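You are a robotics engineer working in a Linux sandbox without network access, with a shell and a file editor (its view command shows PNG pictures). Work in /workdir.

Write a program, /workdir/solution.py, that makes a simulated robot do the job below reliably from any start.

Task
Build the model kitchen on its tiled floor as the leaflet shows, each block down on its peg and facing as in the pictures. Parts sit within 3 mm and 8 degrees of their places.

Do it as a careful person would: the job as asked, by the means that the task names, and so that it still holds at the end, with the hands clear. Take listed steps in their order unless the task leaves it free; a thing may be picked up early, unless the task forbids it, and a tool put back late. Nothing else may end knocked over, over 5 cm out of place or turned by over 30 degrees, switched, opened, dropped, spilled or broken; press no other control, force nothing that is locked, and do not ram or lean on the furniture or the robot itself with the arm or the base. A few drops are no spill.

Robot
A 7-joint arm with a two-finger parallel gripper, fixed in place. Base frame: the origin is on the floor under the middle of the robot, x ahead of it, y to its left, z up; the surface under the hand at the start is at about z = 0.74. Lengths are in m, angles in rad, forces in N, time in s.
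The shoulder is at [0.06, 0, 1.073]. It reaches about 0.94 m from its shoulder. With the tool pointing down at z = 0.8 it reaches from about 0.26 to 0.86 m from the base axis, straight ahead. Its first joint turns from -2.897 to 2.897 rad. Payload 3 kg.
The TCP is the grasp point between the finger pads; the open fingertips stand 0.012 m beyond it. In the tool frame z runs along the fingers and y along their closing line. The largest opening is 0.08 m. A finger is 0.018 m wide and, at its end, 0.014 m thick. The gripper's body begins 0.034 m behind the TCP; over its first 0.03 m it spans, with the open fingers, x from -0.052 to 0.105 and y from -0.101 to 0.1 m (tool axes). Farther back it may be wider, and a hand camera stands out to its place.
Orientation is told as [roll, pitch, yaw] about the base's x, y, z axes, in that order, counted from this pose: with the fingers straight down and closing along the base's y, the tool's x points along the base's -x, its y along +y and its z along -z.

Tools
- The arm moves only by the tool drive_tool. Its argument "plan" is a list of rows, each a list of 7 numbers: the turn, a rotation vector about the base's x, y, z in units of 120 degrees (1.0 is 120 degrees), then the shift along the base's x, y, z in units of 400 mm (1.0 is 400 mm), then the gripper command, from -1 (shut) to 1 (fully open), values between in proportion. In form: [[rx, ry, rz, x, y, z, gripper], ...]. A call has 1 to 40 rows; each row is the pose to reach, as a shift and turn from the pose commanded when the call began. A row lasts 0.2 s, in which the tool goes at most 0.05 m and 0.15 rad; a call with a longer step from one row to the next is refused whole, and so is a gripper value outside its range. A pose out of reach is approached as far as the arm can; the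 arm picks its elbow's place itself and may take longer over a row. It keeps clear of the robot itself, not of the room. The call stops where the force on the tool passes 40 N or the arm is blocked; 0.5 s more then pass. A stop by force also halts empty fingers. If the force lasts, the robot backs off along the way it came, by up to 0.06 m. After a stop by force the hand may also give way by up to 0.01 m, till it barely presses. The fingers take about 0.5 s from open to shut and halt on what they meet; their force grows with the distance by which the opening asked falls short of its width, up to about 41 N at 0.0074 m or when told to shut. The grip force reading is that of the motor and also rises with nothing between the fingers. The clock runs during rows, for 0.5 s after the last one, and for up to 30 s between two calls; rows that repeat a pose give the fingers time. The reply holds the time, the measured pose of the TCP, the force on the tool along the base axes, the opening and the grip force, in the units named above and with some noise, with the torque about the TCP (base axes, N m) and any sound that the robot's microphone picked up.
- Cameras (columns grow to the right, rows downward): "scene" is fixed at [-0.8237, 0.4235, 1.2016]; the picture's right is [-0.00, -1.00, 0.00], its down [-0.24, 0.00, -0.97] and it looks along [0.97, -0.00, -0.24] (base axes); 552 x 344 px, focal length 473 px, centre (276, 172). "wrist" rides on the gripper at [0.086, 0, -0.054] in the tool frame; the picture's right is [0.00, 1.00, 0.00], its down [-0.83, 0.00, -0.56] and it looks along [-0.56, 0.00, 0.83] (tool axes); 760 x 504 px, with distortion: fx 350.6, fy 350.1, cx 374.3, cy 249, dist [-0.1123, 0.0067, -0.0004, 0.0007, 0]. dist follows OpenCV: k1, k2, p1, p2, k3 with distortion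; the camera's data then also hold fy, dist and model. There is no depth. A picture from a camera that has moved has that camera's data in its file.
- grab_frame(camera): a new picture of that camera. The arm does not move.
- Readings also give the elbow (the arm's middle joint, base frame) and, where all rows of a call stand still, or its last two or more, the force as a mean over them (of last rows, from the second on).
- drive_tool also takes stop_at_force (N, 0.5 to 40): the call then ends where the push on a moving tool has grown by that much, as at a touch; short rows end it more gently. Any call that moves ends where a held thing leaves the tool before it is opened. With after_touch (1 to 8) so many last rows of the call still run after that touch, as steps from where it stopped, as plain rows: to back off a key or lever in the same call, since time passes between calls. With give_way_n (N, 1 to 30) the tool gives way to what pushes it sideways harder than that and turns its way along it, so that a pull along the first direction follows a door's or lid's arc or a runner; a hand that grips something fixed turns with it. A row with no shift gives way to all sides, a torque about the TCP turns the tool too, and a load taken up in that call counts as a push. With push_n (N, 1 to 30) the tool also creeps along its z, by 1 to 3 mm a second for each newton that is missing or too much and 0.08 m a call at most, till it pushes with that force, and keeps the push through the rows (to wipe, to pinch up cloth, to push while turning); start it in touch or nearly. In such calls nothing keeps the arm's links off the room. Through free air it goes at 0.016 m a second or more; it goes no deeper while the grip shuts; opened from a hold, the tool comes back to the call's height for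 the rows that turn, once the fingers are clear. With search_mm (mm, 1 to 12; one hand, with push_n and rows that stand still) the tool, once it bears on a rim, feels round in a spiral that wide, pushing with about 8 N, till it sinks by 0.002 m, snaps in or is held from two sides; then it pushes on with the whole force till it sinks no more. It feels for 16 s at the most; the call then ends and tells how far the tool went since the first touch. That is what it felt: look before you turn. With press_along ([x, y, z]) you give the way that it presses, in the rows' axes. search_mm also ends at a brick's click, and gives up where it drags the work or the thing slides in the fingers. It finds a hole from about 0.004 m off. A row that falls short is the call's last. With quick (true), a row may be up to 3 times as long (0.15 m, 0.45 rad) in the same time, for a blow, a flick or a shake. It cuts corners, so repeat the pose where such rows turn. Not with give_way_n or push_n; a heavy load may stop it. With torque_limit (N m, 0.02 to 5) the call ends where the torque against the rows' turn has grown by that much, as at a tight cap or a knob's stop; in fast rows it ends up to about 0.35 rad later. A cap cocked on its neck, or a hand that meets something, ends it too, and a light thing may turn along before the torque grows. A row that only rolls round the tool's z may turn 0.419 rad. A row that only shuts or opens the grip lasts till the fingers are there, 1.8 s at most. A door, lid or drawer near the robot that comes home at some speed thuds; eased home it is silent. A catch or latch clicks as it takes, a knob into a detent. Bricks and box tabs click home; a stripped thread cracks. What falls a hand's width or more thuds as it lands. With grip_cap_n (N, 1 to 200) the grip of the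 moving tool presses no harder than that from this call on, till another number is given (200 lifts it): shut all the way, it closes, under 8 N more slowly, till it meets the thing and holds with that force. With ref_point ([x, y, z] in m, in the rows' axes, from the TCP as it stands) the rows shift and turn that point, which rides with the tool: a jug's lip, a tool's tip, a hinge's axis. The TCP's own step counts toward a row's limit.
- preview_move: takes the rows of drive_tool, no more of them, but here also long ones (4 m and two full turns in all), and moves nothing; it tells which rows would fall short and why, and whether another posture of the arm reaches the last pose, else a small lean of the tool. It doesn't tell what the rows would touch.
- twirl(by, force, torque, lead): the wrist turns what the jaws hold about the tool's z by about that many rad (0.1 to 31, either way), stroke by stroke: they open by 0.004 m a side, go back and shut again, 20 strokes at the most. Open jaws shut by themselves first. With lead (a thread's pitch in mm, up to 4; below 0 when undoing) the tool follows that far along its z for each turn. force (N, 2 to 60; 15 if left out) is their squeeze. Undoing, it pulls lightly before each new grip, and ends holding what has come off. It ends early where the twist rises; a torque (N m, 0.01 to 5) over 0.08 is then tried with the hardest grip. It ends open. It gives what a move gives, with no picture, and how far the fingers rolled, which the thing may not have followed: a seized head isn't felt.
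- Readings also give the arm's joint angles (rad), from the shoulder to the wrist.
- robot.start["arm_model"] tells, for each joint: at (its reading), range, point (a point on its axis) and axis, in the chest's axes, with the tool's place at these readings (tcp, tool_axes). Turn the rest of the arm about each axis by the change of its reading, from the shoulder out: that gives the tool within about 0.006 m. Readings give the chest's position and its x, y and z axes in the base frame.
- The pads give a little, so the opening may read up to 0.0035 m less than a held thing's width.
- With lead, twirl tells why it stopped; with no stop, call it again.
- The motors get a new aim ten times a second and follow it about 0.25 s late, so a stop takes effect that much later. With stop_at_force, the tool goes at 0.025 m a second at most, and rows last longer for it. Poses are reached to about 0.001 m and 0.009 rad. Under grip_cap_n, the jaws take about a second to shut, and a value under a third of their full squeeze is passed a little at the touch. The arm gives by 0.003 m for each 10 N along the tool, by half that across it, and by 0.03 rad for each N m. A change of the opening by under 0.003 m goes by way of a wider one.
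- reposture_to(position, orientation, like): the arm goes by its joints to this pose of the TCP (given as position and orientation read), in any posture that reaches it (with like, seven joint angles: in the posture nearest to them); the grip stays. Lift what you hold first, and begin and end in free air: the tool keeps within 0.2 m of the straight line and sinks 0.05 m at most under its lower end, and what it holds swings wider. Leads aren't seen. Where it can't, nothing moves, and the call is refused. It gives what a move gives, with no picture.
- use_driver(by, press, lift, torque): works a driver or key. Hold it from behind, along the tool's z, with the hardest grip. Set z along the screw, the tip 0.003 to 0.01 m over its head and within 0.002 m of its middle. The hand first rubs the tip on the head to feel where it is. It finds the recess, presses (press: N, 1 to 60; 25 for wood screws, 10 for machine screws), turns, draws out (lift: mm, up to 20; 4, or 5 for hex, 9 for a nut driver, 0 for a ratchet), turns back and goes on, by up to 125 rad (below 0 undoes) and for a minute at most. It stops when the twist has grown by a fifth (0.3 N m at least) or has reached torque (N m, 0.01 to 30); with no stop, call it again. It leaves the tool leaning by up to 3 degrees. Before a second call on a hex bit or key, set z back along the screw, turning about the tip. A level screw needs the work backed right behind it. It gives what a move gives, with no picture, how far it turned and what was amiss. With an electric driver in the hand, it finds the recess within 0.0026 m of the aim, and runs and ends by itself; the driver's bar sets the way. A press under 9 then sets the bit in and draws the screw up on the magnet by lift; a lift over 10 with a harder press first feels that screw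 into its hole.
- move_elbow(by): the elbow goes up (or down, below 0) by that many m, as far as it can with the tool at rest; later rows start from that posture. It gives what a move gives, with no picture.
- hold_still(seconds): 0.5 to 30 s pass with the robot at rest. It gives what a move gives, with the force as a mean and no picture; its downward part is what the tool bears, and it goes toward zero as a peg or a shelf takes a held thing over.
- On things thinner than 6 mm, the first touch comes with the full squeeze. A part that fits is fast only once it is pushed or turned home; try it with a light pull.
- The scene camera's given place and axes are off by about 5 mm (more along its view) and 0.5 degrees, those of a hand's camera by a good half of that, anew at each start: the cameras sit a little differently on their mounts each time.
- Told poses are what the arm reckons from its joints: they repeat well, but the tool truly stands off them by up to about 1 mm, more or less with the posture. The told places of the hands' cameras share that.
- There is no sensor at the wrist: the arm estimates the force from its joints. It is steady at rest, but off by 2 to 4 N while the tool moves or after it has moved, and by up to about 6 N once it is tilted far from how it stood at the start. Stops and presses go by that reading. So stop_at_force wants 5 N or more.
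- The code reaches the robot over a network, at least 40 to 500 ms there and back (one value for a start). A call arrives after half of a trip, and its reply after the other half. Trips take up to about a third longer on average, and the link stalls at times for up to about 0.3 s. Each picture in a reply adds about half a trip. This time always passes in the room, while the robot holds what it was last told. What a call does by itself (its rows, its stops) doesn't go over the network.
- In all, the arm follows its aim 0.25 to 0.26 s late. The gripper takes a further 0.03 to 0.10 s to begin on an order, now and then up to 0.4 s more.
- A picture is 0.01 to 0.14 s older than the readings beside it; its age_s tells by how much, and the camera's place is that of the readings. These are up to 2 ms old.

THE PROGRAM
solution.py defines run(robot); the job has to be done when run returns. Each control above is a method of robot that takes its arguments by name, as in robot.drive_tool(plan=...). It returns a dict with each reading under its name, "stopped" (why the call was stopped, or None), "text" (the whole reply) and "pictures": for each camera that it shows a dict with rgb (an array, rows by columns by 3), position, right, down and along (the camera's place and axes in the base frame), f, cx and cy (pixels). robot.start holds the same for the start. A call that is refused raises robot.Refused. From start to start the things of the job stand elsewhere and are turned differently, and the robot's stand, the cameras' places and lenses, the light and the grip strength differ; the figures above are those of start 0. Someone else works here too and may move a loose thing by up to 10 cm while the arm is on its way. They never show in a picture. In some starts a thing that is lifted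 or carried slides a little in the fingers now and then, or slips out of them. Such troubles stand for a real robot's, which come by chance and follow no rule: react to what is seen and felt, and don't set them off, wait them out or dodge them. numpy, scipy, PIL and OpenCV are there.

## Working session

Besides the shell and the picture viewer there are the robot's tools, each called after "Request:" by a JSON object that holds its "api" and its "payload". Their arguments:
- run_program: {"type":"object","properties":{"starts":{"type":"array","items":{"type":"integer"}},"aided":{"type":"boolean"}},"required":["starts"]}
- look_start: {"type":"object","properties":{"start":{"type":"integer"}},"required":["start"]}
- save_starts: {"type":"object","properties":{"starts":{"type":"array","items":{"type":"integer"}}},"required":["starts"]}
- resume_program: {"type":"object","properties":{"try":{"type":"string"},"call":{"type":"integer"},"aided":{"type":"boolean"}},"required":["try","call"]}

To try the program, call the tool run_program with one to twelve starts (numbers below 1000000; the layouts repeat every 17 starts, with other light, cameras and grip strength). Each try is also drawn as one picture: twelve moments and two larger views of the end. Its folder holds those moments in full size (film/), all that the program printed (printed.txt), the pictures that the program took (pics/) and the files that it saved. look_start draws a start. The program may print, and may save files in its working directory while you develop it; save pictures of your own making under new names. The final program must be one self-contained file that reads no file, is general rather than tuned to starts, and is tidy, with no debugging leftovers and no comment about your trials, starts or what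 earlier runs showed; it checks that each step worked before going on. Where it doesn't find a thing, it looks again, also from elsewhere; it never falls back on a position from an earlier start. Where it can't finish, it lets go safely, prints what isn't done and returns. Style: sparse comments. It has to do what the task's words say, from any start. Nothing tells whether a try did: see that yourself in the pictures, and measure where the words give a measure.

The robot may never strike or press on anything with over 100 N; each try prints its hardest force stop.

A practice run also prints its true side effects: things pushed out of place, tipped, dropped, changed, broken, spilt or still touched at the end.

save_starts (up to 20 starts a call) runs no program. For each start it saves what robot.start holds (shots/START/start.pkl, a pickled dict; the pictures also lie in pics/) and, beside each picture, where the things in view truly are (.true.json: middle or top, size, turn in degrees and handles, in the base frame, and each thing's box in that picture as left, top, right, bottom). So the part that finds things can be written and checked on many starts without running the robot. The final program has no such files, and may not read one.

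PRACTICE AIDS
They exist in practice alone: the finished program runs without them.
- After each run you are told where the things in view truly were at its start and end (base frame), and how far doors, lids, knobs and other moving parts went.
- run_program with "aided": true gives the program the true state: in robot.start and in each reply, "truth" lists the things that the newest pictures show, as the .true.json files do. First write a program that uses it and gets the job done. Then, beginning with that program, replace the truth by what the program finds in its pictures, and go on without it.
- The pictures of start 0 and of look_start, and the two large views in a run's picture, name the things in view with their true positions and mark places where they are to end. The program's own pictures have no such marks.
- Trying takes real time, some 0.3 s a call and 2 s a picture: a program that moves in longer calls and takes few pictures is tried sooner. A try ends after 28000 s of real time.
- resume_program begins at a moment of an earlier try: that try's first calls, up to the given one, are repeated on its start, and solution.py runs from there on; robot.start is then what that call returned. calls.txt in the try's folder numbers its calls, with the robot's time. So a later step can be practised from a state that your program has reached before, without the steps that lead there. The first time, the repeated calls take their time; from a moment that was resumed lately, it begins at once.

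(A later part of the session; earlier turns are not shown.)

Request:
{"api": "run_program", "payload": {"starts": [70,74,76,78,81,72,77,80,68,71,79,82]}}

```text
start 70: the program ran to its end; ended at 1480 s after 678 calls; force stops 1, the hardest at 40 N; side effects: none; picture: runs/033_start70/film.png
truly, at the start (base frame, m): model floor middle [0.556, -0.066, 0.76], turned -91.0 degrees; wide drawer block middle [0.626, 0.426, 0.76], turned -169.0 degrees; hob worktop block middle [0.46, 0.275, 0.758], turned -146.0 degrees; splashback block middle [0.61, 0.162, 0.77], turned 160.0 degrees; cooker hood block middle [0.482, 0.364, 0.775], turned 24.0 degrees; low drawer block middle [0.431, 0.179, 0.767], turned 46.0 degrees; double oven block middle [0.797, 0.326, 0.782], turned 23.0 degrees; top cupboard block middle [0.631, 0.261, 0.772], turned 46.0 degrees; tall larder block middle [0.487, -0.305, 0.823], turned -71.0 degrees; low drawer block middle [0.419, 0.022, 0.765], turned 84.0 degrees; coffee machine block middle [0.722, 0.338, 0.788], turned 30.0 degrees; top cupboard block middle [0.75, 0.219, 0.772], turned -65.0 degrees; tall larder block middle [0.672, -0.34, 0.823], turned -147.0 degrees; tall fridge block middle [0.546, -0.623, 0.76], turned 90.0 degrees; island unit block middle [0.741, -0.258, 0.778], turned -82.0 degrees; island unit block middle [0.561, -0.335, 0.778], turned -77.0 degrees
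truly, at the end (base frame, m): model floor middle [0.556, -0.066, 0.76], turned -91.0 degrees; wide drawer block middle [0.617, -0.088, 0.794], turned -91.0 degrees; hob worktop block middle [0.617, -0.088, 0.825], turned -92.0 degrees; splashback block middle [0.63, -0.089, 0.847], turned -92.0 degrees; cooker hood block middle [0.626, -0.088, 0.886], turned -92.0 degrees; low drawer block middle [0.616, -0.146, 0.784], turned -92.0 degrees; double oven block middle [0.618, -0.031, 0.836], turned -92.0 degrees; top cupboard block middle [0.616, -0.146, 0.89], turned -91.0 degrees; tall larder block middle [0.62, 0.051, 0.838], turned -91.0 degrees; low drawer block middle [0.618, -0.031, 0.784], turned -91.0 degrees; coffee machine block middle [0.616, -0.146, 0.836], turned -91.0 degrees; top cupboard block middle [0.618, -0.031, 0.89], turned -92.0 degrees; tall larder block middle [0.615, -0.186, 0.838], turned -91.0 degrees; tall fridge block middle [0.619, 0.01, 0.838], turned -92.0 degrees; island unit block middle [0.506, -0.035, 0.793], turned -91.0 degrees; island unit block middle [0.508, 0.016, 0.793], turned -92.0 degrees
Trying again: the splashback slipped out of the fingers.
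Trying again: the island unit was not gripped as planned.
Trying again: the island top slipped out of the fingers.
The kitchen is built.
t=1479 cpu=208 pics=178 open=0

start 74: the program ran to its end; ended at 1805 s after 725 calls; force stops 0; side effects: none; picture: runs/033_start74/film.png
truly, at the start (base frame, m): model floor middle [0.42, 0.324, 0.76], turned 135.0 degrees; wide drawer block middle [0.131, 0.655, 0.779], turned -32.0 degrees; hob worktop block middle [0.088, 0.513, 0.758], turned -104.0 degrees; splashback block middle [0.448, 0.54, 0.77], turned -29.0 degrees; cooker hood block middle [0.265, 0.53, 0.775], turned 38.0 degrees; low drawer block middle [0.384, 0.59, 0.769], turned -81.0 degrees; double oven block middle [0.238, 0.446, 0.788], turned 177.0 degrees; top cupboard block middle [0.177, 0.485, 0.772], turned -96.0 degrees; tall larder block middle [0.637, 0.346, 0.823], turned 93.0 degrees; low drawer block middle [0.262, 0.779, 0.769], turned 160.0 degrees; coffee machine block middle [0.318, 0.735, 0.788], turned -44.0 degrees; top cupboard block middle [0.424, 0.659, 0.768], turned 51.0 degrees; tall larder block middle [0.618, 0.199, 0.823], turned 176.0 degrees; tall fridge block middle [0.797, 0.317, 0.813], turned -88.0 degrees; island unit block middle [0.65, 0.029, 0.778], turned -87.0 degrees; island unit block middle [0.843, 0.211, 0.778], turned -63.0 degrees
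truly, at the end (base frame, m): model floor middle [0.42, 0.324, 0.76], turned 135.0 degrees; wide drawer block middle [0.361, 0.295, 0.794], turned 135.0 degrees; hob worktop block middle [0.361, 0.295, 0.825], turned 134.0 degrees; splashback block middle [0.352, 0.287, 0.847], turned -46.0 degrees; cooker hood block middle [0.355, 0.29, 0.886], turned 135.0 degrees; low drawer block middle [0.402, 0.255, 0.784], turned 135.0 degrees; double oven block middle [0.402, 0.255, 0.836], turned 135.0 degrees; top cupboard block middle [0.402, 0.255, 0.89], turned 135.0 degrees; tall larder block middle [0.293, 0.365, 0.838], turned 134.0 degrees; low drawer block middle [0.321, 0.336, 0.784], turned 135.0 degrees; coffee machine block middle [0.321, 0.336, 0.836], turned 135.0 degrees; top cupboard block middle [0.322, 0.336, 0.89], turned 134.0 degrees; tall larder block middle [0.459, 0.196, 0.838], turned 135.0 degrees; tall fridge block middle [0.43, 0.225, 0.838], turned 135.0 degrees; island unit block middle [0.513, 0.302, 0.793], turned 135.0 degrees; island unit block middle [0.477, 0.338, 0.793], turned 135.0 degrees
Trying again: the wide drawer slipped out of the fingers.
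Trying again: the coffee machine is not where it was.
Trying again: the cupboard slipped out of the fingers.
Trying again: the larder slipped out of the fingers.
Trying again: the larder slid too far in the fingers.
Trying again: the larder slipped out of the fingers.
Trying again: the arm did not get where it was sent.
The kitchen is built.
t=1804 cpu=224 pics=200 open=0

start 76: the program ran to its end; ended at 1412 s after 681 calls; force stops 0; side effects: none; picture: runs/033_start76/film.png
truly, at the start (base frame, m): model floor middle [0.402, 0.303, 0.76], turned -45.0 degrees; wide drawer block middle [0.088, 0.549, 0.779], turned 120.0 degrees; hob worktop block middle [0.223, 0.474, 0.758], turned -59.0 degrees; splashback block middle [0.07, 0.408, 0.747], turned 154.0 degrees; cooker hood block middle [0.101, 0.671, 0.771], turned 147.0 degrees; low drawer block middle [0.202, 0.297, 0.759], turned 45.0 degrees; double oven block middle [0.114, 0.744, 0.76], turned -25.0 degrees; top cupboard block middle [0.304, 0.755, 0.762], turned -73.0 degrees; tall larder block middle [0.583, 0.08, 0.823], turned -155.0 degrees; low drawer block middle [0.343, 0.545, 0.769], turned -106.0 degrees; coffee machine block middle [0.198, 0.775, 0.778], turned -108.0 degrees; top cupboard block middle [0.197, 0.388, 0.772], turned 144.0 degrees; tall larder block middle [0.675, 0.163, 0.823], turned -52.0 degrees; tall fridge block middle [0.663, -0.033, 0.823], turned 9.0 degrees; island unit block middle [0.775, 0.129, 0.778], turned -70.0 degrees; island unit block middle [0.697, 0.06, 0.778], turned 89.0 degrees
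truly, at the end (base frame, m): model floor middle [0.409, 0.287, 0.76], turned -47.0 degrees; wide drawer block middle [0.468, 0.314, 0.794], turned -47.0 degrees; hob worktop block middle [0.468, 0.315, 0.825], turned -47.0 degrees; splashback block middle [0.478, 0.324, 0.847], turned 133.0 degrees; cooker hood block middle [0.475, 0.321, 0.886], turned -47.0 degrees; low drawer block middle [0.508, 0.273, 0.784], turned -47.0 degrees; double oven block middle [0.43, 0.356, 0.836], turned -46.0 degrees; top cupboard block middle [0.508, 0.273, 0.89], turned -47.0 degrees; tall larder block middle [0.536, 0.243, 0.838], turned -47.0 degrees; low drawer block middle [0.43, 0.356, 0.784], turned -47.0 degrees; coffee machine block middle [0.508, 0.272, 0.836], turned -47.0 degrees; top cupboard block middle [0.43, 0.356, 0.89], turned -47.0 degrees; tall larder block middle [0.374, 0.416, 0.838], turned -47.0 degrees; tall fridge block middle [0.402, 0.386, 0.838], turned -47.0 degrees; island unit block middle [0.387, 0.237, 0.793], turned -47.0 degrees; island unit block middle [0.353, 0.274, 0.793], turned -47.0 degrees
Trying again: the low drawer slipped out of the fingers.
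The kitchen is built.
t=1412 cpu=217 pics=178 open=0

start 78: the program ran to its end; ended at 1452 s after 686 calls; force stops 0; side effects: none; picture: runs/033_start78/film.png
truly, at the start (base frame, m): model floor middle [0.472, 0.303, 0.76], turned -45.0 degrees; wide drawer block middle [0.245, 0.366, 0.779], turned -11.0 degrees; hob worktop block middle [0.289, 0.572, 0.758], turned 169.0 degrees; splashback block middle [0.108, 0.559, 0.77], turned 103.0 degrees; cooker hood block middle [0.271, 0.754, 0.773], turned -1.0 degrees; low drawer block middle [0.437, 0.535, 0.769], turned -139.0 degrees; double oven block middle [0.445, 0.645, 0.778], turned -127.0 degrees; top cupboard block middle [0.513, 0.564, 0.769], turned 147.0 degrees; tall larder block middle [0.78, 0.38, 0.813], turned -42.0 degrees; low drawer block middle [0.197, 0.639, 0.769], turned 165.0 degrees; coffee machine block middle [0.378, 0.75, 0.778], turned 173.0 degrees; top cupboard block middle [0.325, 0.443, 0.772], turned -163.0 degrees; tall larder block middle [0.751, 0.191, 0.823], turned 45.0 degrees; tall fridge block middle [0.835, 0.221, 0.823], turned -154.0 degrees; island unit block middle [0.875, 0.044, 0.774], turned -133.0 degrees; island unit block middle [0.644, 0.173, 0.778], turned -1.0 degrees
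truly, at the end (base frame, m): model floor middle [0.472, 0.303, 0.76], turned -45.0 degrees; wide drawer block middle [0.53, 0.332, 0.794], turned -45.0 degrees; hob worktop block middle [0.53, 0.333, 0.825], turned -45.0 degrees; splashback block middle [0.539, 0.342, 0.847], turned -45.0 degrees; cooker hood block middle [0.536, 0.34, 0.886], turned -45.0 degrees; low drawer block middle [0.49, 0.372, 0.784], turned -45.0 degrees; double oven block middle [0.489, 0.372, 0.836], turned -45.0 degrees; top cupboard block middle [0.571, 0.293, 0.89], turned -45.0 degrees; tall larder block middle [0.432, 0.431, 0.838], turned -44.0 degrees; low drawer block middle [0.571, 0.292, 0.784], turned -45.0 degrees; coffee machine block middle [0.571, 0.292, 0.836], turned -45.0 degrees; top cupboard block middle [0.49, 0.373, 0.89], turned -45.0 degrees; tall larder block middle [0.6, 0.263, 0.838], turned -45.0 degrees; tall fridge block middle [0.461, 0.401, 0.838], turned -45.0 degrees; island unit block middle [0.452, 0.252, 0.793], turned -45.0 degrees; island unit block middle [0.38, 0.325, 0.793], turned -45.0 degrees
The kitchen is built.
t=1451 cpu=192 pics=175 open=0

start 81: the program ran to its end; ended at 1225 s after 593 calls; force stops 0; side effects: none; picture: runs/033_start81/film.png
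truly, at the start (base frame, m): model floor middle [0.435, 0.264, 0.76], turned -45.0 degrees; wide drawer block middle [0.248, 0.397, 0.779], turned -59.0 degrees; hob worktop block middle [0.211, 0.583, 0.758], turned 29.0 degrees; splashback block middle [0.294, 0.627, 0.77], turned 23.0 degrees; cooker hood block middle [0.347, 0.695, 0.765], turned -8.0 degrees; low drawer block middle [0.39, 0.497, 0.769], turned -34.0 degrees; double oven block middle [0.108, 0.657, 0.76], turned 53.0 degrees; top cupboard block middle [0.23, 0.729, 0.762], turned -128.0 degrees; tall larder block middle [0.681, 0.266, 0.823], turned 14.0 degrees; low drawer block middle [0.254, 0.492, 0.769], turned -133.0 degrees; coffee machine block middle [0.41, 0.641, 0.778], turned 10.0 degrees; top cupboard block middle [0.448, 0.467, 0.772], turned 19.0 degrees; tall larder block middle [0.528, 0.005, 0.823], turned -171.0 degrees; tall fridge block middle [0.758, 0.151, 0.823], turned 50.0 degrees; island unit block middle [0.719, 0.032, 0.778], turned 147.0 degrees; island unit block middle [0.866, 0.19, 0.768], turned -112.0 degrees
truly, at the end (base frame, m): model floor middle [0.435, 0.264, 0.76], turned -45.0 degrees; wide drawer block middle [0.494, 0.293, 0.794], turned -45.0 degrees; hob worktop block middle [0.494, 0.294, 0.825], turned -45.0 degrees; splashback block middle [0.503, 0.303, 0.847], turned 135.0 degrees; cooker hood block middle [0.5, 0.3, 0.886], turned -45.0 degrees; low drawer block middle [0.453, 0.334, 0.784], turned -45.0 degrees; double oven block middle [0.453, 0.334, 0.836], turned -45.0 degrees; top cupboard block middle [0.533, 0.254, 0.89], turned -45.0 degrees; tall larder block middle [0.395, 0.392, 0.838], turned -45.0 degrees; low drawer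 block middle [0.534, 0.254, 0.784], turned -45.0 degrees; coffee machine block middle [0.534, 0.254, 0.836], turned -45.0 degrees; top cupboard block middle [0.453, 0.333, 0.89], turned -45.0 degrees; tall larder block middle [0.563, 0.224, 0.838], turned -45.0 degrees; tall fridge block middle [0.424, 0.362, 0.838], turned -45.0 degrees; island unit block middle [0.343, 0.286, 0.793], turned -45.0 degrees; island unit block middle [0.379, 0.25, 0.793], turned -45.0 degrees
The kitchen is built.
t=1224 cpu=179 pics=156 open=0

start 72: the program ran to its end; ended at 2371 s after 1020 calls; force stops 0; side effects: none; picture: runs/033_start72/film.png
truly, at the start (base frame, m): model floor middle [0.402, 0.373, 0.76], turned -45.0 degrees; wide drawer block middle [0.223, 0.663, 0.779], turned -67.0 degrees; hob worktop block middle [0.436, 0.612, 0.758], turned -27.0 degrees; splashback block middle [0.146, 0.792, 0.747], turned 52.0 degrees; cooker hood block middle [0.209, 0.488, 0.775], turned -35.0 degrees; low drawer block middle [0.219, 0.556, 0.769], turned 22.0 degrees; double oven block middle [0.245, 0.844, 0.783], turned -44.0 degrees; top cupboard block middle [0.342, 0.677, 0.772], turned -106.0 degrees; tall larder block middle [0.852, 0.329, 0.76], turned 57.0 degrees; low drawer block middle [0.11, 0.704, 0.769], turned 115.0 degrees; coffee machine block middle [0.094, 0.616, 0.788], turned 116.0 degrees; top cupboard block middle [0.319, 0.79, 0.762], turned -140.0 degrees; tall larder block middle [0.734, 0.411, 0.81], turned -145.0 degrees; tall fridge block middle [0.806, -0.003, 0.76], turned 140.0 degrees; island unit block middle [0.788, 0.313, 0.768], turned -122.0 degrees; island unit block middle [0.624, 0.049, 0.778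], turned 172.0 degrees
truly, at the end (base frame, m): model floor middle [0.402, 0.373, 0.76], turned -45.0 degrees; wide drawer block middle [0.46, 0.403, 0.794], turned -45.0 degrees; hob worktop block middle [0.461, 0.403, 0.825], turned -45.0 degrees; splashback block middle [0.469, 0.411, 0.847], turned 135.0 degrees; cooker hood block middle [0.467, 0.409, 0.886], turned -44.0 degrees; low drawer block middle [0.42, 0.443, 0.784], turned -45.0 degrees; double oven block middle [0.42, 0.442, 0.836], turned -45.0 degrees; top cupboard block middle [0.42, 0.442, 0.89], turned -45.0 degrees; tall larder block middle [0.53, 0.333, 0.838], turned -45.0 degrees; low drawer block middle [0.501, 0.362, 0.784], turned -45.0 degrees; coffee machine block middle [0.501, 0.363, 0.836], turned -45.0 degrees; top cupboard block middle [0.5, 0.363, 0.89], turned -45.0 degrees; tall larder block middle [0.362, 0.501, 0.838], turned -45.0 degrees; tall fridge block middle [0.39, 0.472, 0.838], turned -45.0 degrees; island unit block middle [0.309, 0.395, 0.793], turned -45.0 degrees; island unit block middle [0.382, 0.323, 0.793], turned -45.0 degrees
Trying again: the splashback is not where it was.
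Trying again: the scale is no longer where it was.
Trying again: the larder slipped out of the fingers.
Trying again: the larder slipped out of the fingers.
Trying again: the larder slid too far in the fingers.
Trying again: the larder slipped out of the fingers.
Trying again: the larder did not go down.
Trying again: the tap did not go down.
Trying again: the tap lies otherwise than it seemed.
The kitchen is built.
t=2370 cpu=361 pics=274 open=0

start 77: the program ran to its end; ended at 1472 s after 733 calls; force stops 0; side effects: none; picture: runs/033_start77/film.png
truly, at the start (base frame, m): model floor middle [0.472, 0.232, 0.76], turned -45.0 degrees; wide drawer block middle [0.346, 0.503, 0.779], turned -50.0 degrees; hob worktop block middle [0.265, 0.443, 0.758], turned 137.0 degrees; splashback block middle [0.264, 0.22, 0.747], turned 164.0 degrees; cooker hood block middle [0.39, 0.674, 0.765], turned 135.0 degrees; low drawer block middle [0.445, 0.619, 0.759], turned 75.0 degrees; double oven block middle [0.417, 0.549, 0.788], turned -153.0 degrees; top cupboard block middle [0.233, 0.58, 0.772], turned -58.0 degrees; tall larder block middle [0.878, 0.273, 0.76], turned 142.0 degrees; low drawer block middle [0.149, 0.405, 0.769], turned 4.0 degrees; coffee machine block middle [0.173, 0.518, 0.788], turned 144.0 degrees; top cupboard block middle [0.461, 0.436, 0.772], turned 55.0 degrees; tall larder block middle [0.537, 0.016, 0.823], turned -45.0 degrees; tall fridge block middle [0.822, -0.002, 0.823], turned 74.0 degrees; island unit block middle [0.654, -0.086, 0.778], turned 130.0 degrees; island unit block middle [0.637, 0.006, 0.778], turned -44.0 degrees
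truly, at the end (base frame, m): model floor middle [0.472, 0.232, 0.76], turned -45.0 degrees; wide drawer block middle [0.53, 0.262, 0.794], turned -45.0 degrees; hob worktop block middle [0.53, 0.262, 0.825], turned -45.0 degrees; splashback block middle [0.539, 0.271, 0.847], turned 135.0 degrees; cooker hood block middle [0.536, 0.268, 0.886], turned -45.0 degrees; low drawer block middle [0.49, 0.302, 0.784], turned -45.0 degrees; double oven block middle [0.49, 0.303, 0.836], turned -45.0 degrees; top cupboard block middle [0.571, 0.223, 0.89], turned -45.0 degrees; tall larder block middle [0.6, 0.192, 0.838], turned -45.0 degrees; low drawer block middle [0.571, 0.222, 0.784], turned -45.0 degrees; coffee machine block middle [0.571, 0.222, 0.836], turned -45.0 degrees; top cupboard block middle [0.49, 0.303, 0.89], turned -45.0 degrees; tall larder block middle [0.432, 0.36, 0.838], turned -45.0 degrees; tall fridge block middle [0.461, 0.331, 0.838], turned -45.0 degrees; island unit block middle [0.452, 0.182, 0.793], turned -45.0 degrees; island unit block middle [0.416, 0.218, 0.793], turned -45.0 degrees
The kitchen is built.
t=1472 cpu=220 pics=192 open=0

start 80: the program ran to its end; ended at 1233 s after 605 calls; force stops 0; side effects: none; picture: runs/033_start80/film.png
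truly, at the start (base frame, m): model floor middle [0.366, 0.338, 0.76], turned -45.0 degrees; wide drawer block middle [0.158, 0.448, 0.779], turned -50.0 degrees; hob worktop block middle [0.006, 0.567, 0.758], turned -30.0 degrees; splashback block middle [0.148, 0.638, 0.77], turned -101.0 degrees; cooker hood block middle [0.366, 0.549, 0.775], turned 24.0 degrees; low drawer block middle [0.132, 0.73, 0.769], turned 97.0 degrees; double oven block middle [0.243, 0.638, 0.788], turned -161.0 degrees; top cupboard block middle [0.354, 0.709, 0.762], turned -178.0 degrees; tall larder block middle [0.619, 0.355, 0.823], turned 87.0 degrees; low drawer block middle [0.075, 0.475, 0.769], turned -56.0 degrees; coffee machine block middle [0.174, 0.526, 0.788], turned 5.0 degrees; top cupboard block middle [0.247, 0.78, 0.762], turned 41.0 degrees; tall larder block middle [0.659, 0.195, 0.823], turned 39.0 degrees; tall fridge block middle [0.646, 0.275, 0.823], turned 65.0 degrees; island unit block middle [0.745, 0.296, 0.768], turned 21.0 degrees; island unit block middle [0.53, 0.209, 0.778], turned 122.0 degrees
truly, at the end (base frame, m): model floor middle [0.366, 0.338, 0.76], turned -45.0 degrees; wide drawer block middle [0.425, 0.367, 0.794], turned -45.0 degrees; hob worktop block middle [0.425, 0.367, 0.825], turned -45.0 degrees; splashback block middle [0.434, 0.376, 0.847], turned 135.0 degrees; cooker hood block middle [0.432, 0.373, 0.886], turned -45.0 degrees; low drawer block middle [0.465, 0.327, 0.784], turned -45.0 degrees; double oven block middle [0.385, 0.407, 0.836], turned -45.0 degrees; top cupboard block middle [0.385, 0.407, 0.89], turned -45.0 degrees; tall larder block middle [0.326, 0.466, 0.838], turned -45.0 degrees; low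 drawer block middle [0.384, 0.407, 0.784], turned -45.0 degrees; coffee machine block middle [0.466, 0.327, 0.836], turned -45.0 degrees; top cupboard block middle [0.466, 0.327, 0.89], turned -45.0 degrees; tall larder block middle [0.493, 0.298, 0.838], turned -45.0 degrees; tall fridge block middle [0.355, 0.437, 0.838], turned -45.0 degrees; island unit block middle [0.31, 0.324, 0.793], turned -45.0 degrees; island unit block middle [0.274, 0.36, 0.793], turned -45.0 degrees
The kitchen is built.
t=1233 cpu=183 pics=159 open=0

start 68: the program ran to its end; ended at 1577 s after 687 calls; force stops 0; side effects: none; picture: runs/033_start68/film.png
truly, at the start (base frame, m): model floor middle [0.437, 0.338, 0.76], turned -45.0 degrees; wide drawer block middle [0.128, 0.647, 0.779], turned 165.0 degrees; hob worktop block middle [0.169, 0.429, 0.757], turned -75.0 degrees; splashback block middle [0.413, 0.72, 0.76], turned -111.0 degrees; cooker hood block middle [0.257, 0.742, 0.775], turned -52.0 degrees; low drawer block middle [0.346, 0.228, 0.765], turned -149.0 degrees; double oven block middle [0.334, 0.784, 0.778], turned 89.0 degrees; top cupboard block middle [0.194, 0.725, 0.772], turned -27.0 degrees; tall larder block middle [0.639, 0.094, 0.823], turned -76.0 degrees; low drawer block middle [0.24, 0.489, 0.769], turned -178.0 degrees; coffee machine block middle [0.319, 0.506, 0.788], turned 33.0 degrees; top cupboard block middle [0.442, 0.561, 0.772], turned -171.0 degrees; tall larder block middle [0.713, 0.059, 0.823], turned 73.0 degrees; tall fridge block middle [0.626, -0.019, 0.823], turned -149.0 degrees; island unit block middle [0.762, -0.005, 0.774], turned -45.0 degrees; island unit block middle [0.866, 0.232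, 0.773], turned 122.0 degrees
truly, at the end (base frame, m): model floor middle [0.437, 0.338, 0.76], turned -45.0 degrees; wide drawer block middle [0.496, 0.367, 0.794], turned -45.0 degrees; hob worktop block middle [0.496, 0.367, 0.825], turned -45.0 degrees; splashback block middle [0.505, 0.376, 0.847], turned -45.0 degrees; cooker hood block middle [0.503, 0.374, 0.886], turned -45.0 degrees; low drawer block middle [0.455, 0.408, 0.784], turned -45.0 degrees; double oven block middle [0.454, 0.407, 0.836], turned -45.0 degrees; top cupboard block middle [0.537, 0.327, 0.89], turned -45.0 degrees; tall larder block middle [0.397, 0.465, 0.838], turned -45.0 degrees; low drawer block middle [0.536, 0.327, 0.784], turned -45.0 degrees; coffee machine block middle [0.537, 0.327, 0.836], turned -45.0 degrees; top cupboard block middle [0.455, 0.407, 0.89], turned -45.0 degrees; tall larder block middle [0.565, 0.298, 0.838], turned -45.0 degrees; tall fridge block middle [0.426, 0.437, 0.838], turned -45.0 degrees; island unit block middle [0.417, 0.288, 0.793], turned -45.0 degrees; island unit block middle [0.38, 0.324, 0.793], turned -45.0 degrees
Trying again: the coffee machine is no longer where it was.
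Trying again: the low drawer slid too far in the fingers.
Trying again: the island unit slipped out of the fingers.
The kitchen is built.
t=1577 cpu=216 pics=187 open=0

start 71: the program ran to its end; ended at 1434 s after 710 calls; force stops 0; side effects: none; picture: runs/033_start71/film.png
truly, at the start (base frame, m): model floor middle [0.402, 0.232, 0.76], turned -45.0 degrees; wide drawer block middle [0.12, 0.311, 0.773], turned -45.0 degrees; hob worktop block middle [0.086, 0.458, 0.758], turned -170.0 degrees; splashback block middle [0.163, 0.438, 0.77], turned 42.0 degrees; cooker hood block middle [0.173, 0.693, 0.751], turned 64.0 degrees; low drawer block middle [0.324, 0.641, 0.759], turned 155.0 degrees; double oven block middle [0.385, 0.584, 0.778], turned -180.0 degrees; top cupboard block middle [0.157, 0.503, 0.772], turned 104.0 degrees; tall larder block middle [0.711, 0.237, 0.813], turned -133.0 degrees; low drawer block middle [0.221, 0.357, 0.769], turned 67.0 degrees; coffee machine block middle [0.105, 0.646, 0.76], turned -27.0 degrees; top cupboard block middle [0.319, 0.448, 0.772], turned 137.0 degrees; tall larder block middle [0.84, 0.122, 0.813], turned 0.0 degrees; tall fridge block middle [0.73, 0.04, 0.823], turned -59.0 degrees; island unit block middle [0.629, -0.096, 0.778], turned 31.0 degrees; island unit block middle [0.627, 0.248, 0.778], turned -65.0 degrees
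truly, at the end (base frame, m): model floor middle [0.402, 0.232, 0.76], turned -45.0 degrees; wide drawer block middle [0.461, 0.261, 0.794], turned -45.0 degrees; hob worktop block middle [0.461, 0.261, 0.825], turned -45.0 degrees; splashback block middle [0.47, 0.27, 0.847], turned -45.0 degrees; cooker hood block middle [0.468, 0.267, 0.886], turned -45.0 degrees; low drawer block middle [0.5, 0.221, 0.784], turned -45.0 degrees; double oven block middle [0.42, 0.301, 0.836], turned -45.0 degrees; top cupboard block middle [0.501, 0.22, 0.89], turned -45.0 degrees; tall larder block middle [0.361, 0.36, 0.838], turned -45.0 degrees; low drawer block middle [0.42, 0.301, 0.784], turned -45.0 degrees; coffee machine block middle [0.501, 0.22, 0.836], turned -45.0 degrees; top cupboard block middle [0.421, 0.301, 0.89], turned -45.0 degrees; tall larder block middle [0.529, 0.192, 0.838], turned -45.0 degrees; tall fridge block middle [0.391, 0.331, 0.838], turned -45.0 degrees; island unit block middle [0.381, 0.182, 0.793], turned -45.0 degrees; island unit block middle [0.309, 0.254, 0.793], turned -45.0 degrees
The kitchen is built.
t=1434 cpu=237 pics=187 open=0

start 79: the program ran to its end; ended at 1547 s after 761 calls; force stops 1, the hardest at 40 N; side effects: none; picture: runs/033_start79/film.png
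truly, at the start (base frame, m): model floor middle [0.402, 0.444, 0.76], turned -45.0 degrees; wide drawer block middle [0.219, 0.54, 0.779], turned 59.0 degrees; hob worktop block middle [0.151, 0.683, 0.758], turned -152.0 degrees; splashback block middle [0.29, 0.352, 0.76], turned -46.0 degrees; cooker hood block middle [0.024, 0.605, 0.765], turned 134.0 degrees; low drawer block middle [0.247, 0.638, 0.769], turned -20.0 degrees; double oven block middle [0.496, 0.589, 0.788], turned 177.0 degrees; top cupboard block middle [0.115, 0.762, 0.772], turned -119.0 degrees; tall larder block middle [0.741, 0.478, 0.81], turned -41.0 degrees; low drawer block middle [0.187, 0.788, 0.769], turned -23.0 degrees; coffee machine block middle [0.06, 0.716, 0.788], turned -163.0 degrees; top cupboard block middle [0.469, 0.694, 0.767], turned -72.0 degrees; tall larder block middle [0.574, 0.516, 0.823], turned 43.0 degrees; tall fridge block middle [0.885, 0.146, 0.76], turned -131.0 degrees; island unit block middle [0.652, 0.266, 0.778], turned -149.0 degrees; island unit block middle [0.802, 0.325, 0.778], turned -162.0 degrees
truly, at the end (base frame, m): model floor middle [0.402, 0.444, 0.76], turned -45.0 degrees; wide drawer block middle [0.46, 0.473, 0.794], turned -45.0 degrees; hob worktop block middle [0.461, 0.473, 0.825], turned -45.0 degrees; splashback block middle [0.47, 0.482, 0.847], turned -44.0 degrees; cooker hood block middle [0.467, 0.479, 0.886], turned -45.0 degrees; low drawer block middle [0.42, 0.513, 0.784], turned -45.0 degrees; double oven block middle [0.42, 0.513, 0.836], turned -45.0 degrees; top cupboard block middle [0.501, 0.433, 0.89], turned -45.0 degrees; tall larder block middle [0.529, 0.404, 0.838], turned -45.0 degrees;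 low drawer block middle [0.501, 0.433, 0.784], turned -44.0 degrees; coffee machine block middle [0.501, 0.433, 0.836], turned -45.0 degrees; top cupboard block middle [0.42, 0.514, 0.89], turned -45.0 degrees; tall larder block middle [0.362, 0.572, 0.838], turned -45.0 degrees; tall fridge block middle [0.391, 0.543, 0.838], turned -45.0 degrees; island unit block middle [0.345, 0.43, 0.793], turned -45.0 degrees; island unit block middle [0.381, 0.393, 0.793], turned -45.0 degrees
Trying again: the splashback slipped out of the fingers.
Trying again: the hood slipped out of the fingers.
Trying again: the island unit slipped out of the fingers.
The kitchen is built.
t=1547 cpu=236 pics=196 open=0

start 82: the program did not end by itself; ended at 94 s after 39 calls; force stops 0; side effects: none; picture: runs/033_start82/film.png
truly, at the start (base frame, m): model floor middle [0.455, 0.37, 0.76], turned -44.0 degrees; wide drawer block middle [0.255, 0.448, 0.779], turned -158.0 degrees; hob worktop block middle [0.144, 0.667, 0.758], turned -139.0 degrees; splashback block middle [0.192, 0.595, 0.77], turned -99.0 degrees; cooker hood block middle [0.341, 0.712, 0.775], turned -5.0 degrees; low drawer block middle [0.46, 0.715, 0.759], turned 124.0 degrees; double oven block middle [0.176, 0.496, 0.788], turned 140.0 degrees; top cupboard block middle [0.255, 0.645, 0.772], turned -109.0 degrees; tall larder block middle [0.759, 0.056, 0.823], turned 55.0 degrees; low drawer block middle [0.195, 0.781, 0.764], turned -131.0 degrees; coffee machine block middle [0.265, 0.749, 0.788], turned 72.0 degrees; top cupboard block middle [0.412, 0.796, 0.762], turned 36.0 degrees; tall larder block middle [0.662, 0.39, 0.823], turned 178.0 degrees; tall fridge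 block middle [0.932, 0.08, 0.76], turned -73.0 degrees; island unit block middle [0.606, 0.185, 0.778], turned 54.0 degrees; island unit block middle [0.794, 0.141, 0.778], turned 29.0 degrees
truly, at the end (base frame, m): model floor middle [0.455, 0.37, 0.76], turned -44.0 degrees; wide drawer block middle [0.255, 0.448, 0.779], turned -158.0 degrees; hob worktop block middle [0.144, 0.667, 0.758], turned -139.0 degrees; splashback block middle [0.192, 0.595, 0.77], turned -99.0 degrees; cooker hood block middle [0.341, 0.712, 0.775], turned -5.0 degrees; low drawer block middle [0.46, 0.715, 0.759], turned 124.0 degrees; double oven block middle [0.176, 0.496, 0.788], turned 140.0 degrees; top cupboard block middle [0.255, 0.645, 0.772], turned -109.0 degrees; tall larder block middle [0.759, 0.056, 0.823], turned 55.0 degrees; low drawer block middle [0.195, 0.781, 0.764], turned -131.0 degrees; coffee machine block middle [0.265, 0.749, 0.788], turned 72.0 degrees; top cupboard block middle [0.412, 0.796, 0.762], turned 36.0 degrees; tall larder block middle [0.662, 0.39, 0.823], turned 178.0 degrees; tall fridge block middle [0.932, 0.08, 0.76], turned -73.0 degrees; island unit block middle [0.606, 0.185, 0.778], turned 54.0 degrees; island unit block middle [0.794, 0.141, 0.778], turned 29.0 degrees
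```

```bash
cd /workdir; ls runs/033_start82; cat runs/033_start82/printed.txt; tail -5 runs/033_start82/log.txt | cut -c1-200; tail -3 runs/033_start82/calls.txt | cut -c1-200; cat dev/ends.py; free -m
```

```text
calls.txt
film
film.png
log.txt
pics
printed.txt
solution.py
  35 pic 17
  36 t=90 cpu=4 n=23  [0.7441, 0.0277, 1.0153] w 0.0801 F [0.0, 1.3, 1.4] q 0.1 0.5 0.0 1.5 -0.1 1.2 -0.7  
  37 pic 18
  38 t=93 cpu=4 n=13  [0.57, 0.1645, 1.016] w 0.0801 F [0.6, 0.0, 0.9] q 0.2 0.1 0.1 2.1 -0.1 1.1 -0.4  
  39 pic 19
37 89.8 s grab_frame
38 93.3 s drive_tool
39 93.5 s grab_frame
# usage: ends.py RUN...  : close-ups of the finished kitchen and offsets measured in the last pictures
exec(open("/workdir/dev/runlib.py").read())
ims=[]
for d in sorted(f for a in sys.argv[1:] for f in glob.glob(f'/workdir/runs/{a}*')):
    name=d.split('/')[-1]; R=Run(name); n=max(R.states); sc=R.scene(n)
    if sc.open_slots(): print(name,'open',len(sc.open_slots())); continue
    V=[R.view(k) for k in range(n-3,n+1)]; o=[]
    floor=fit(Outline(FLOOR+solids(sc.built()).moved(inverse(sc.bench.floor)),.003,TILE_LINES),sc.bench.floor,V[1:],Boxes(),(5,3,2),SNUG)
    for p in sc.built()[0:]:
        if p.kind in (ISLAND,ISLAND_TOP,TAP,SCALE):
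            place=floor@p.slot.T; oth=sc.occluders(p)
            T=fit(p.kind.outline,place,V[1:],oth,(6,4,3,2),np.repeat([.003,.15],3)); D=inverse(place)@T
            o.append(f"{p.kind.name[-4:]} {np.linalg.norm(D[:3,3])*1000:.1f}mm {math.degrees(np.linalg.norm(turn_vector(D[:3,:3]))):.0f}d {agreement(p.kind.outline,T,V[1:],oth)[0]:.2f}")
    print(name,' | '.join(o))
    a=zoom(V[2],apply(floor,(-.03,-.05,.05)),.095,380); cv2.putText(a,name,(4,16),0,.55,(255,0,0),2); ims.append(a)
save(sheet(ims,4))
               total        used        free      shared  buff/cache   available
Mem:            3987         290        3782          13          75        3696
Swap:              0           0           0
```

```bash
cd /workdir && python3 dev/ends.py 033
```

```text
033_start68 unit 0.6mm 2d 0.46 | unit 1.3mm 1d 0.63 | unit 0.8mm 1d 0.64 |  top 0.3mm 0d 0.80 | tap 0.7mm 3d 0.72 | cale 0.5mm 2d 0.86
033_start70 unit 2.1mm 1d 0.59 | unit 1.1mm 1d 0.76 | unit 1.1mm 1d 0.68 |  top 0.9mm 1d 0.81 | tap 0.6mm 2d 0.70 | cale 0.8mm 2d 0.88
033_start71 unit 0.5mm 2d 0.54 | unit 0.3mm 1d 0.70 | unit 0.9mm 2d 0.65 |  top 0.4mm 0d 0.74 | tap 1.3mm 2d 0.79 | cale 0.4mm 1d 0.87
033_start72 unit 1.0mm 4d 0.51 | unit 1.4mm 1d 0.52 | unit 2.1mm 1d 0.61 |  top 0.7mm 0d 0.75 | tap 1.1mm 3d 0.68 | cale 1.0mm 1d 0.86
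033_start74 unit 0.8mm 2d 0.65 | unit 0.9mm 1d 0.88 | unit 0.6mm 1d 0.83 |  top 0.6mm 1d 0.90 | tap 1.3mm 1d 0.80 | cale 1.2mm 0d 0.85
033_start76 unit 0.2mm 1d 0.51 | unit 0.7mm 1d 0.71 | unit 1.9mm 2d 0.67 |  top 1.1mm 0d 0.71 | tap 1.1mm 2d 0.66 | cale 1.4mm 2d 0.85
033_start77 unit 0.8mm 1d 0.58 | unit 1.4mm 1d 0.75 | unit 1.0mm 1d 0.67 |  top 0.3mm 0d 0.86 | tap 0.9mm 2d 0.74 | cale 0.7mm 1d 0.87
033_start78 unit 1.0mm 1d 0.62 | unit 1.1mm 2d 0.68 | unit 1.6mm 1d 0.69 |  top 0.2mm 0d 0.83 | tap 1.0mm 4d 0.72 | cale 1.0mm 2d 0.87
033_start79 unit 0.6mm 1d 0.48 | unit 0.5mm 1d 0.60 | unit 2.8mm 1d 0.56 |  top 0.9mm 0d 0.69 | tap 1.1mm 1d 0.71 | cale 1.1mm 1d 0.83
033_start80 unit 0.5mm 3d 0.44 | unit 0.4mm 0d 0.73 | unit 0.9mm 1d 0.68 |  top 0.5mm 0d 0.82 | tap 1.1mm 1d 0.77 | cale 0.2mm 1d 0.90
033_start81 unit 1.0mm 3d 0.53 | unit 1.2mm 1d 0.66 | unit 0.6mm 1d 0.62 |  top 0.9mm 1d 0.68 | tap 1.4mm 2d 0.68 | cale 1.3mm 2d 0.87Traceback (most recent call last):
  File "/workdir/dev/ends.py", line 5, in <module>
    name=d.split('/')[-1]; R=Run(name); n=max(R.states); sc=R.scene(n)
                             ~~~^^^^^^
  File "<string>", line 6, in __init__
FileNotFoundError: [Errno 2] No such file or directory: '/workdir/runs/033_start82/log.pkl'
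```

View /workdir/pics/a.png

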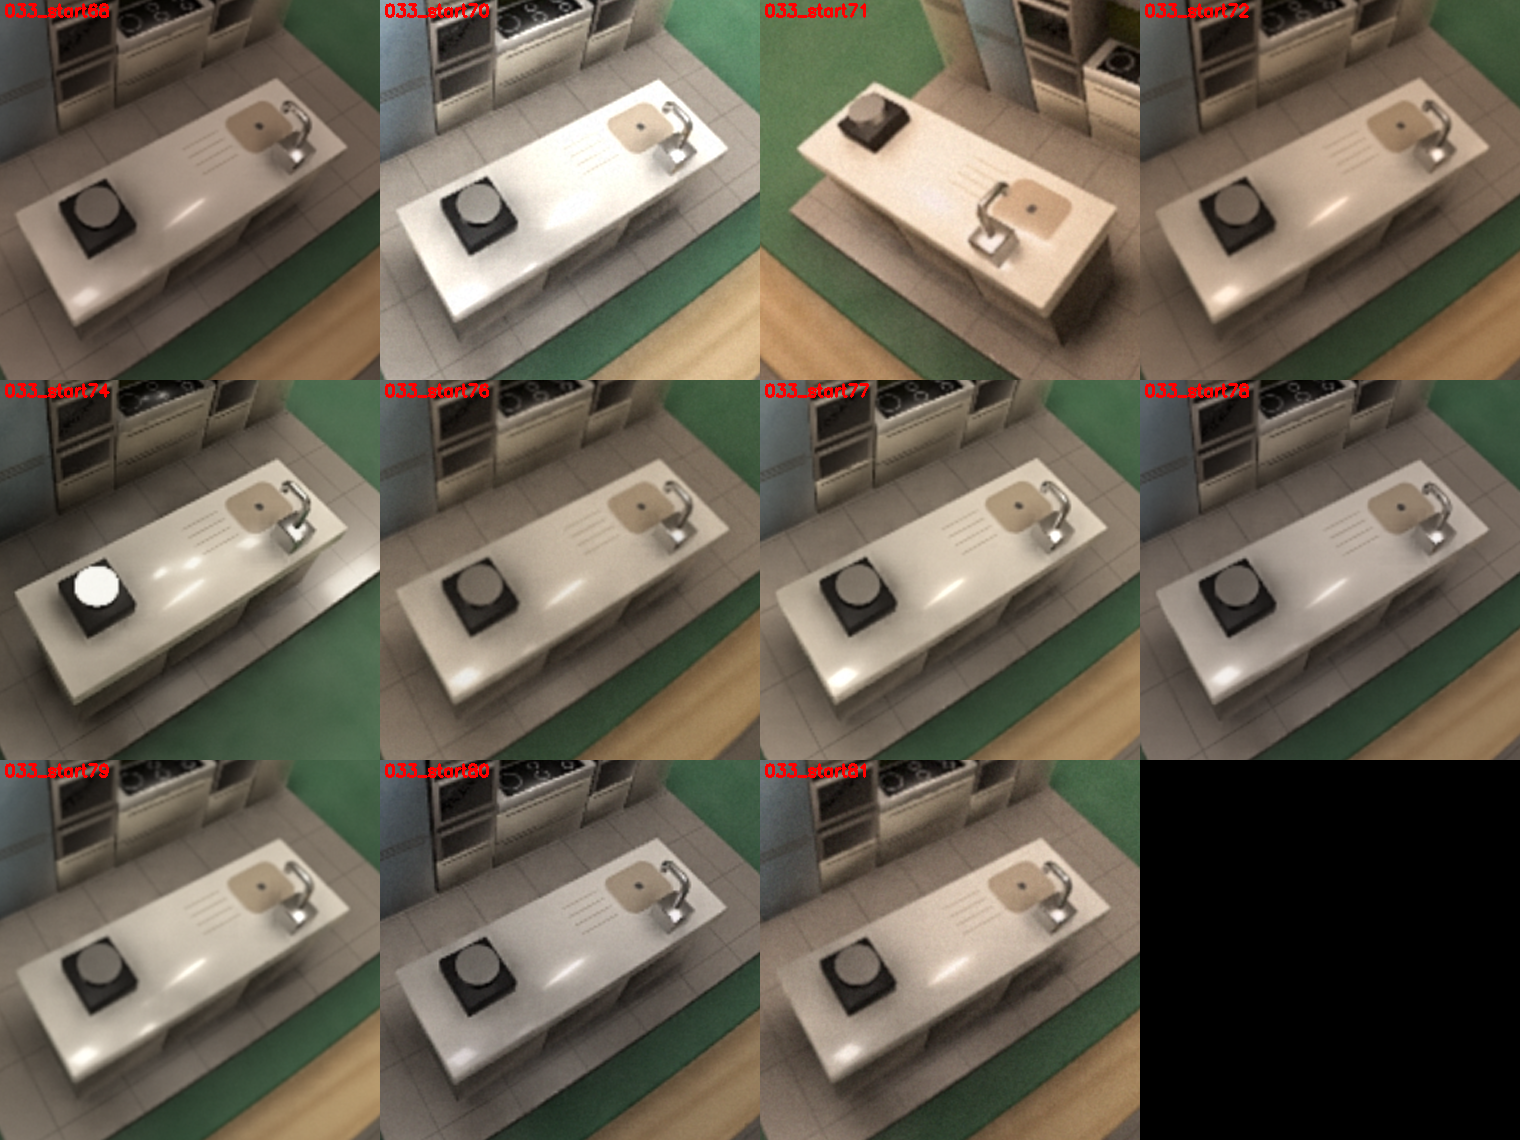

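```bash
cd /workdir && for s in 70 79; do echo "== $s"; grep -n -B7 -A12 "passed its limit" runs/033_start$s/log.txt | grep -v -E "refit|orient" | cut -c1-215; done
```

```text
== 70
757-  476 pic 123
760-  477 t=1041 cpu=168 n=1  [0.5024, -0.1335, 0.8865] w 0.0257 F [1.5, 1.5, 0.6] q -0.2 0.1 -0.1 2.5 0.0 0.5 -0.3  
761-  478 t=1044 cpu=168 n=13 {'stop_at_force': 8} [0.5022, -0.1341, 0.836] w 0.0257 F [2.3, 1.3, 0.9] q -0.2 0.2 -0.1 2.5 0.1 0.4 -0.3  
762-  479 t=1045 cpu=168 n=2 {'stop_at_force': 8} [0.5025, -0.1336, 0.8328] w 0.0257 F [1.9, 1.9, 0.6] q -0.2 0.2 -0.1 2.5 0.1 0.4 -0.3  
763-  480 t=1047 cpu=168 n=8 {'stop_at_force': 7} [0.5026, -0.134, 0.8281] w 0.0257 F [0.6, 1.5, 1.5] q -0.2 0.2 -0.1 2.5 0.1 0.4 -0.3 stopped in row 5: the force on the tool changed by as much as was asked; th 
764:  481 t=1048 cpu=168 n=1  [0.5024, -0.1338, 0.8281] w 0.0173 F [-0.4, 1.1, 2.2] q -0.2 0.2 -0.1 2.5 0.1 0.4 -0.3 stopped in row 1: the force on the tool passed its limit at 40 N (the readi 
765-  482 t=1049 cpu=168 n=1  [0.5025, -0.1338, 0.8281] w 0.0262 F [0.4, 1.4, -0.4] q -0.2 0.2 -0.1 2.5 0.1 0.4 -0.3  
766-  483 t=1051 cpu=168 n=6  [0.5018, -0.1339, 0.8882] w 0.0262 F [1.8, 1.2, -0.8] q -0.2 0.1 -0.1 2.5 0.0 0.5 -0.3  
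767-# !! take the island unit was not gripped as planned
768-  484 t=1053 cpu=168 n=6 {'stop_at_force': 8} [0.5024, -0.1336, 0.9181] w 0.0262 F [0.6, 0.9, -1.2] q -0.2 0.0 -0.1 2.5 0.0 0.6 -0.3  
769-# recover 
770-  485 t=1054 cpu=168 n=1  [0.5022, -0.1335, 0.9332] w 0.0262 F [0.9, 2.0, -0.4] q -0.2 -0.0 -0.1 2.5 -0.0 0.7 -0.3  
771-  486 t=1059 cpu=168 n=19  [0.5148, -0.0532, 0.9868] w 0.08 F [-0.4, 1.0, 1.1] q -0.1 -0.1 -0.0 2.4 0.1 1.0 1.2  
772-  487 pic 124
773-  488 t=1064 cpu=168 n=19  [0.4399, -0.0891, 0.9845] w 0.08 F [2.1, 2.8, 0.8] q -0.1 -0.3 -0.1 2.6 -0.2 1.0 0.1  
774-  489 pic 125
775-  490 t=1068 cpu=168 n=10  [0.4369, -0.1748, 0.9844] w 0.08 F [1.3, 1.3, -0.9] q -0.1 -0.2 -0.3 2.5 0.0 1.1 -0.5  
776-  491 pic 126
== 79
975-  586 t=1210 cpu=203 n=3 {'stop_at_force': 8} [0.3535, 0.4208, 0.8383] w 0.0132 F [0.1, -0.4, 0.2] q 0.8 0.3 0.1 2.4 -0.1 0.5 0.2  
976-  587 t=1211 cpu=203 n=5 {'stop_at_force': 8} [0.3446, 0.4303, 0.8385] w 0.0132 F [1.7, -1.7, -1.0] q 0.9 0.3 0.1 2.3 -0.1 0.5 0.3  
977-  588 t=1212 cpu=203 n=2  [0.3443, 0.4291, 0.8381] w 0.0132 F [1.7, -0.8, -0.4] q 0.9 0.3 0.1 2.4 -0.1 0.5 0.3  
978-  589 t=1213 cpu=203 n=2  [0.3446, 0.4301, 0.8389] w 0.0132 F [1.4, -1.4, -0.6] q 0.9 0.3 0.1 2.3 -0.1 0.5 0.3  
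979-  590 t=1214 cpu=203 n=2  [0.3444, 0.4292, 0.8385] w 0.0132 F [1.8, -0.7, 0.0] q 0.9 0.3 0.1 2.4 -0.1 0.5 0.3  
980-  591 t=1217 cpu=203 n=16 {'stop_at_force': 7} [0.3449, 0.43, 0.8287] w 0.0132 F [1.4, -0.2, 1.5] q 0.9 0.3 0.1 2.3 -0.1 0.5 0.3 stopped in row 9: the force on the tool changed by as much as was asked; th 
981-# lower (-30.6,-49.9,26.1 y0.0 t0.4) => -0.0007 (-30.5,-49.4,25.4 y-0.0 t0.6)
982:  592 t=1218 cpu=203 n=1  [0.3447, 0.4292, 0.829] w 0.0283 F [0.8, 0.0, 0.8] q 0.9 0.3 0.1 2.3 -0.1 0.5 0.3 stopped in row 1: the force on the tool passed its limit at 40 N (the readi 
983-  593 t=1220 cpu=203 n=6  [0.3442, 0.4287, 0.8887] w 0.0192 F [1.5, 0.2, -1.5] q 0.8 0.2 0.1 2.4 -0.1 0.6 0.2  
984-  594 pic 153
985-# misfit <island unit (-30.5,-50.0,25.5 y-0.0 t0.0) riv0>  => (-30.4,-49.9,24.8 y0.4 t0.6) 0.7861 0.0011 
986-# inspect <island unit (367.8,198.1,10.9 y-117.3 t0.6) riv1>
987-  595 t=1225 cpu=203 n=21  [0.8025, 0.3032, 0.842] w 0.0799 F [1.6, 0.7, -1.5] q 0.2 1.1 0.2 1.0 0.2 1.0 -1.4  
988-  596 pic 154
992-  597 t=1233 cpu=203 n=33  [0.7785, 0.3479, 0.8374] w 0.0799 F [-1.2, -0.5, -1.0] q 0.9 1.2 -0.7 1.1 0.2 0.9 1.4  
993-  598 pic 155
```

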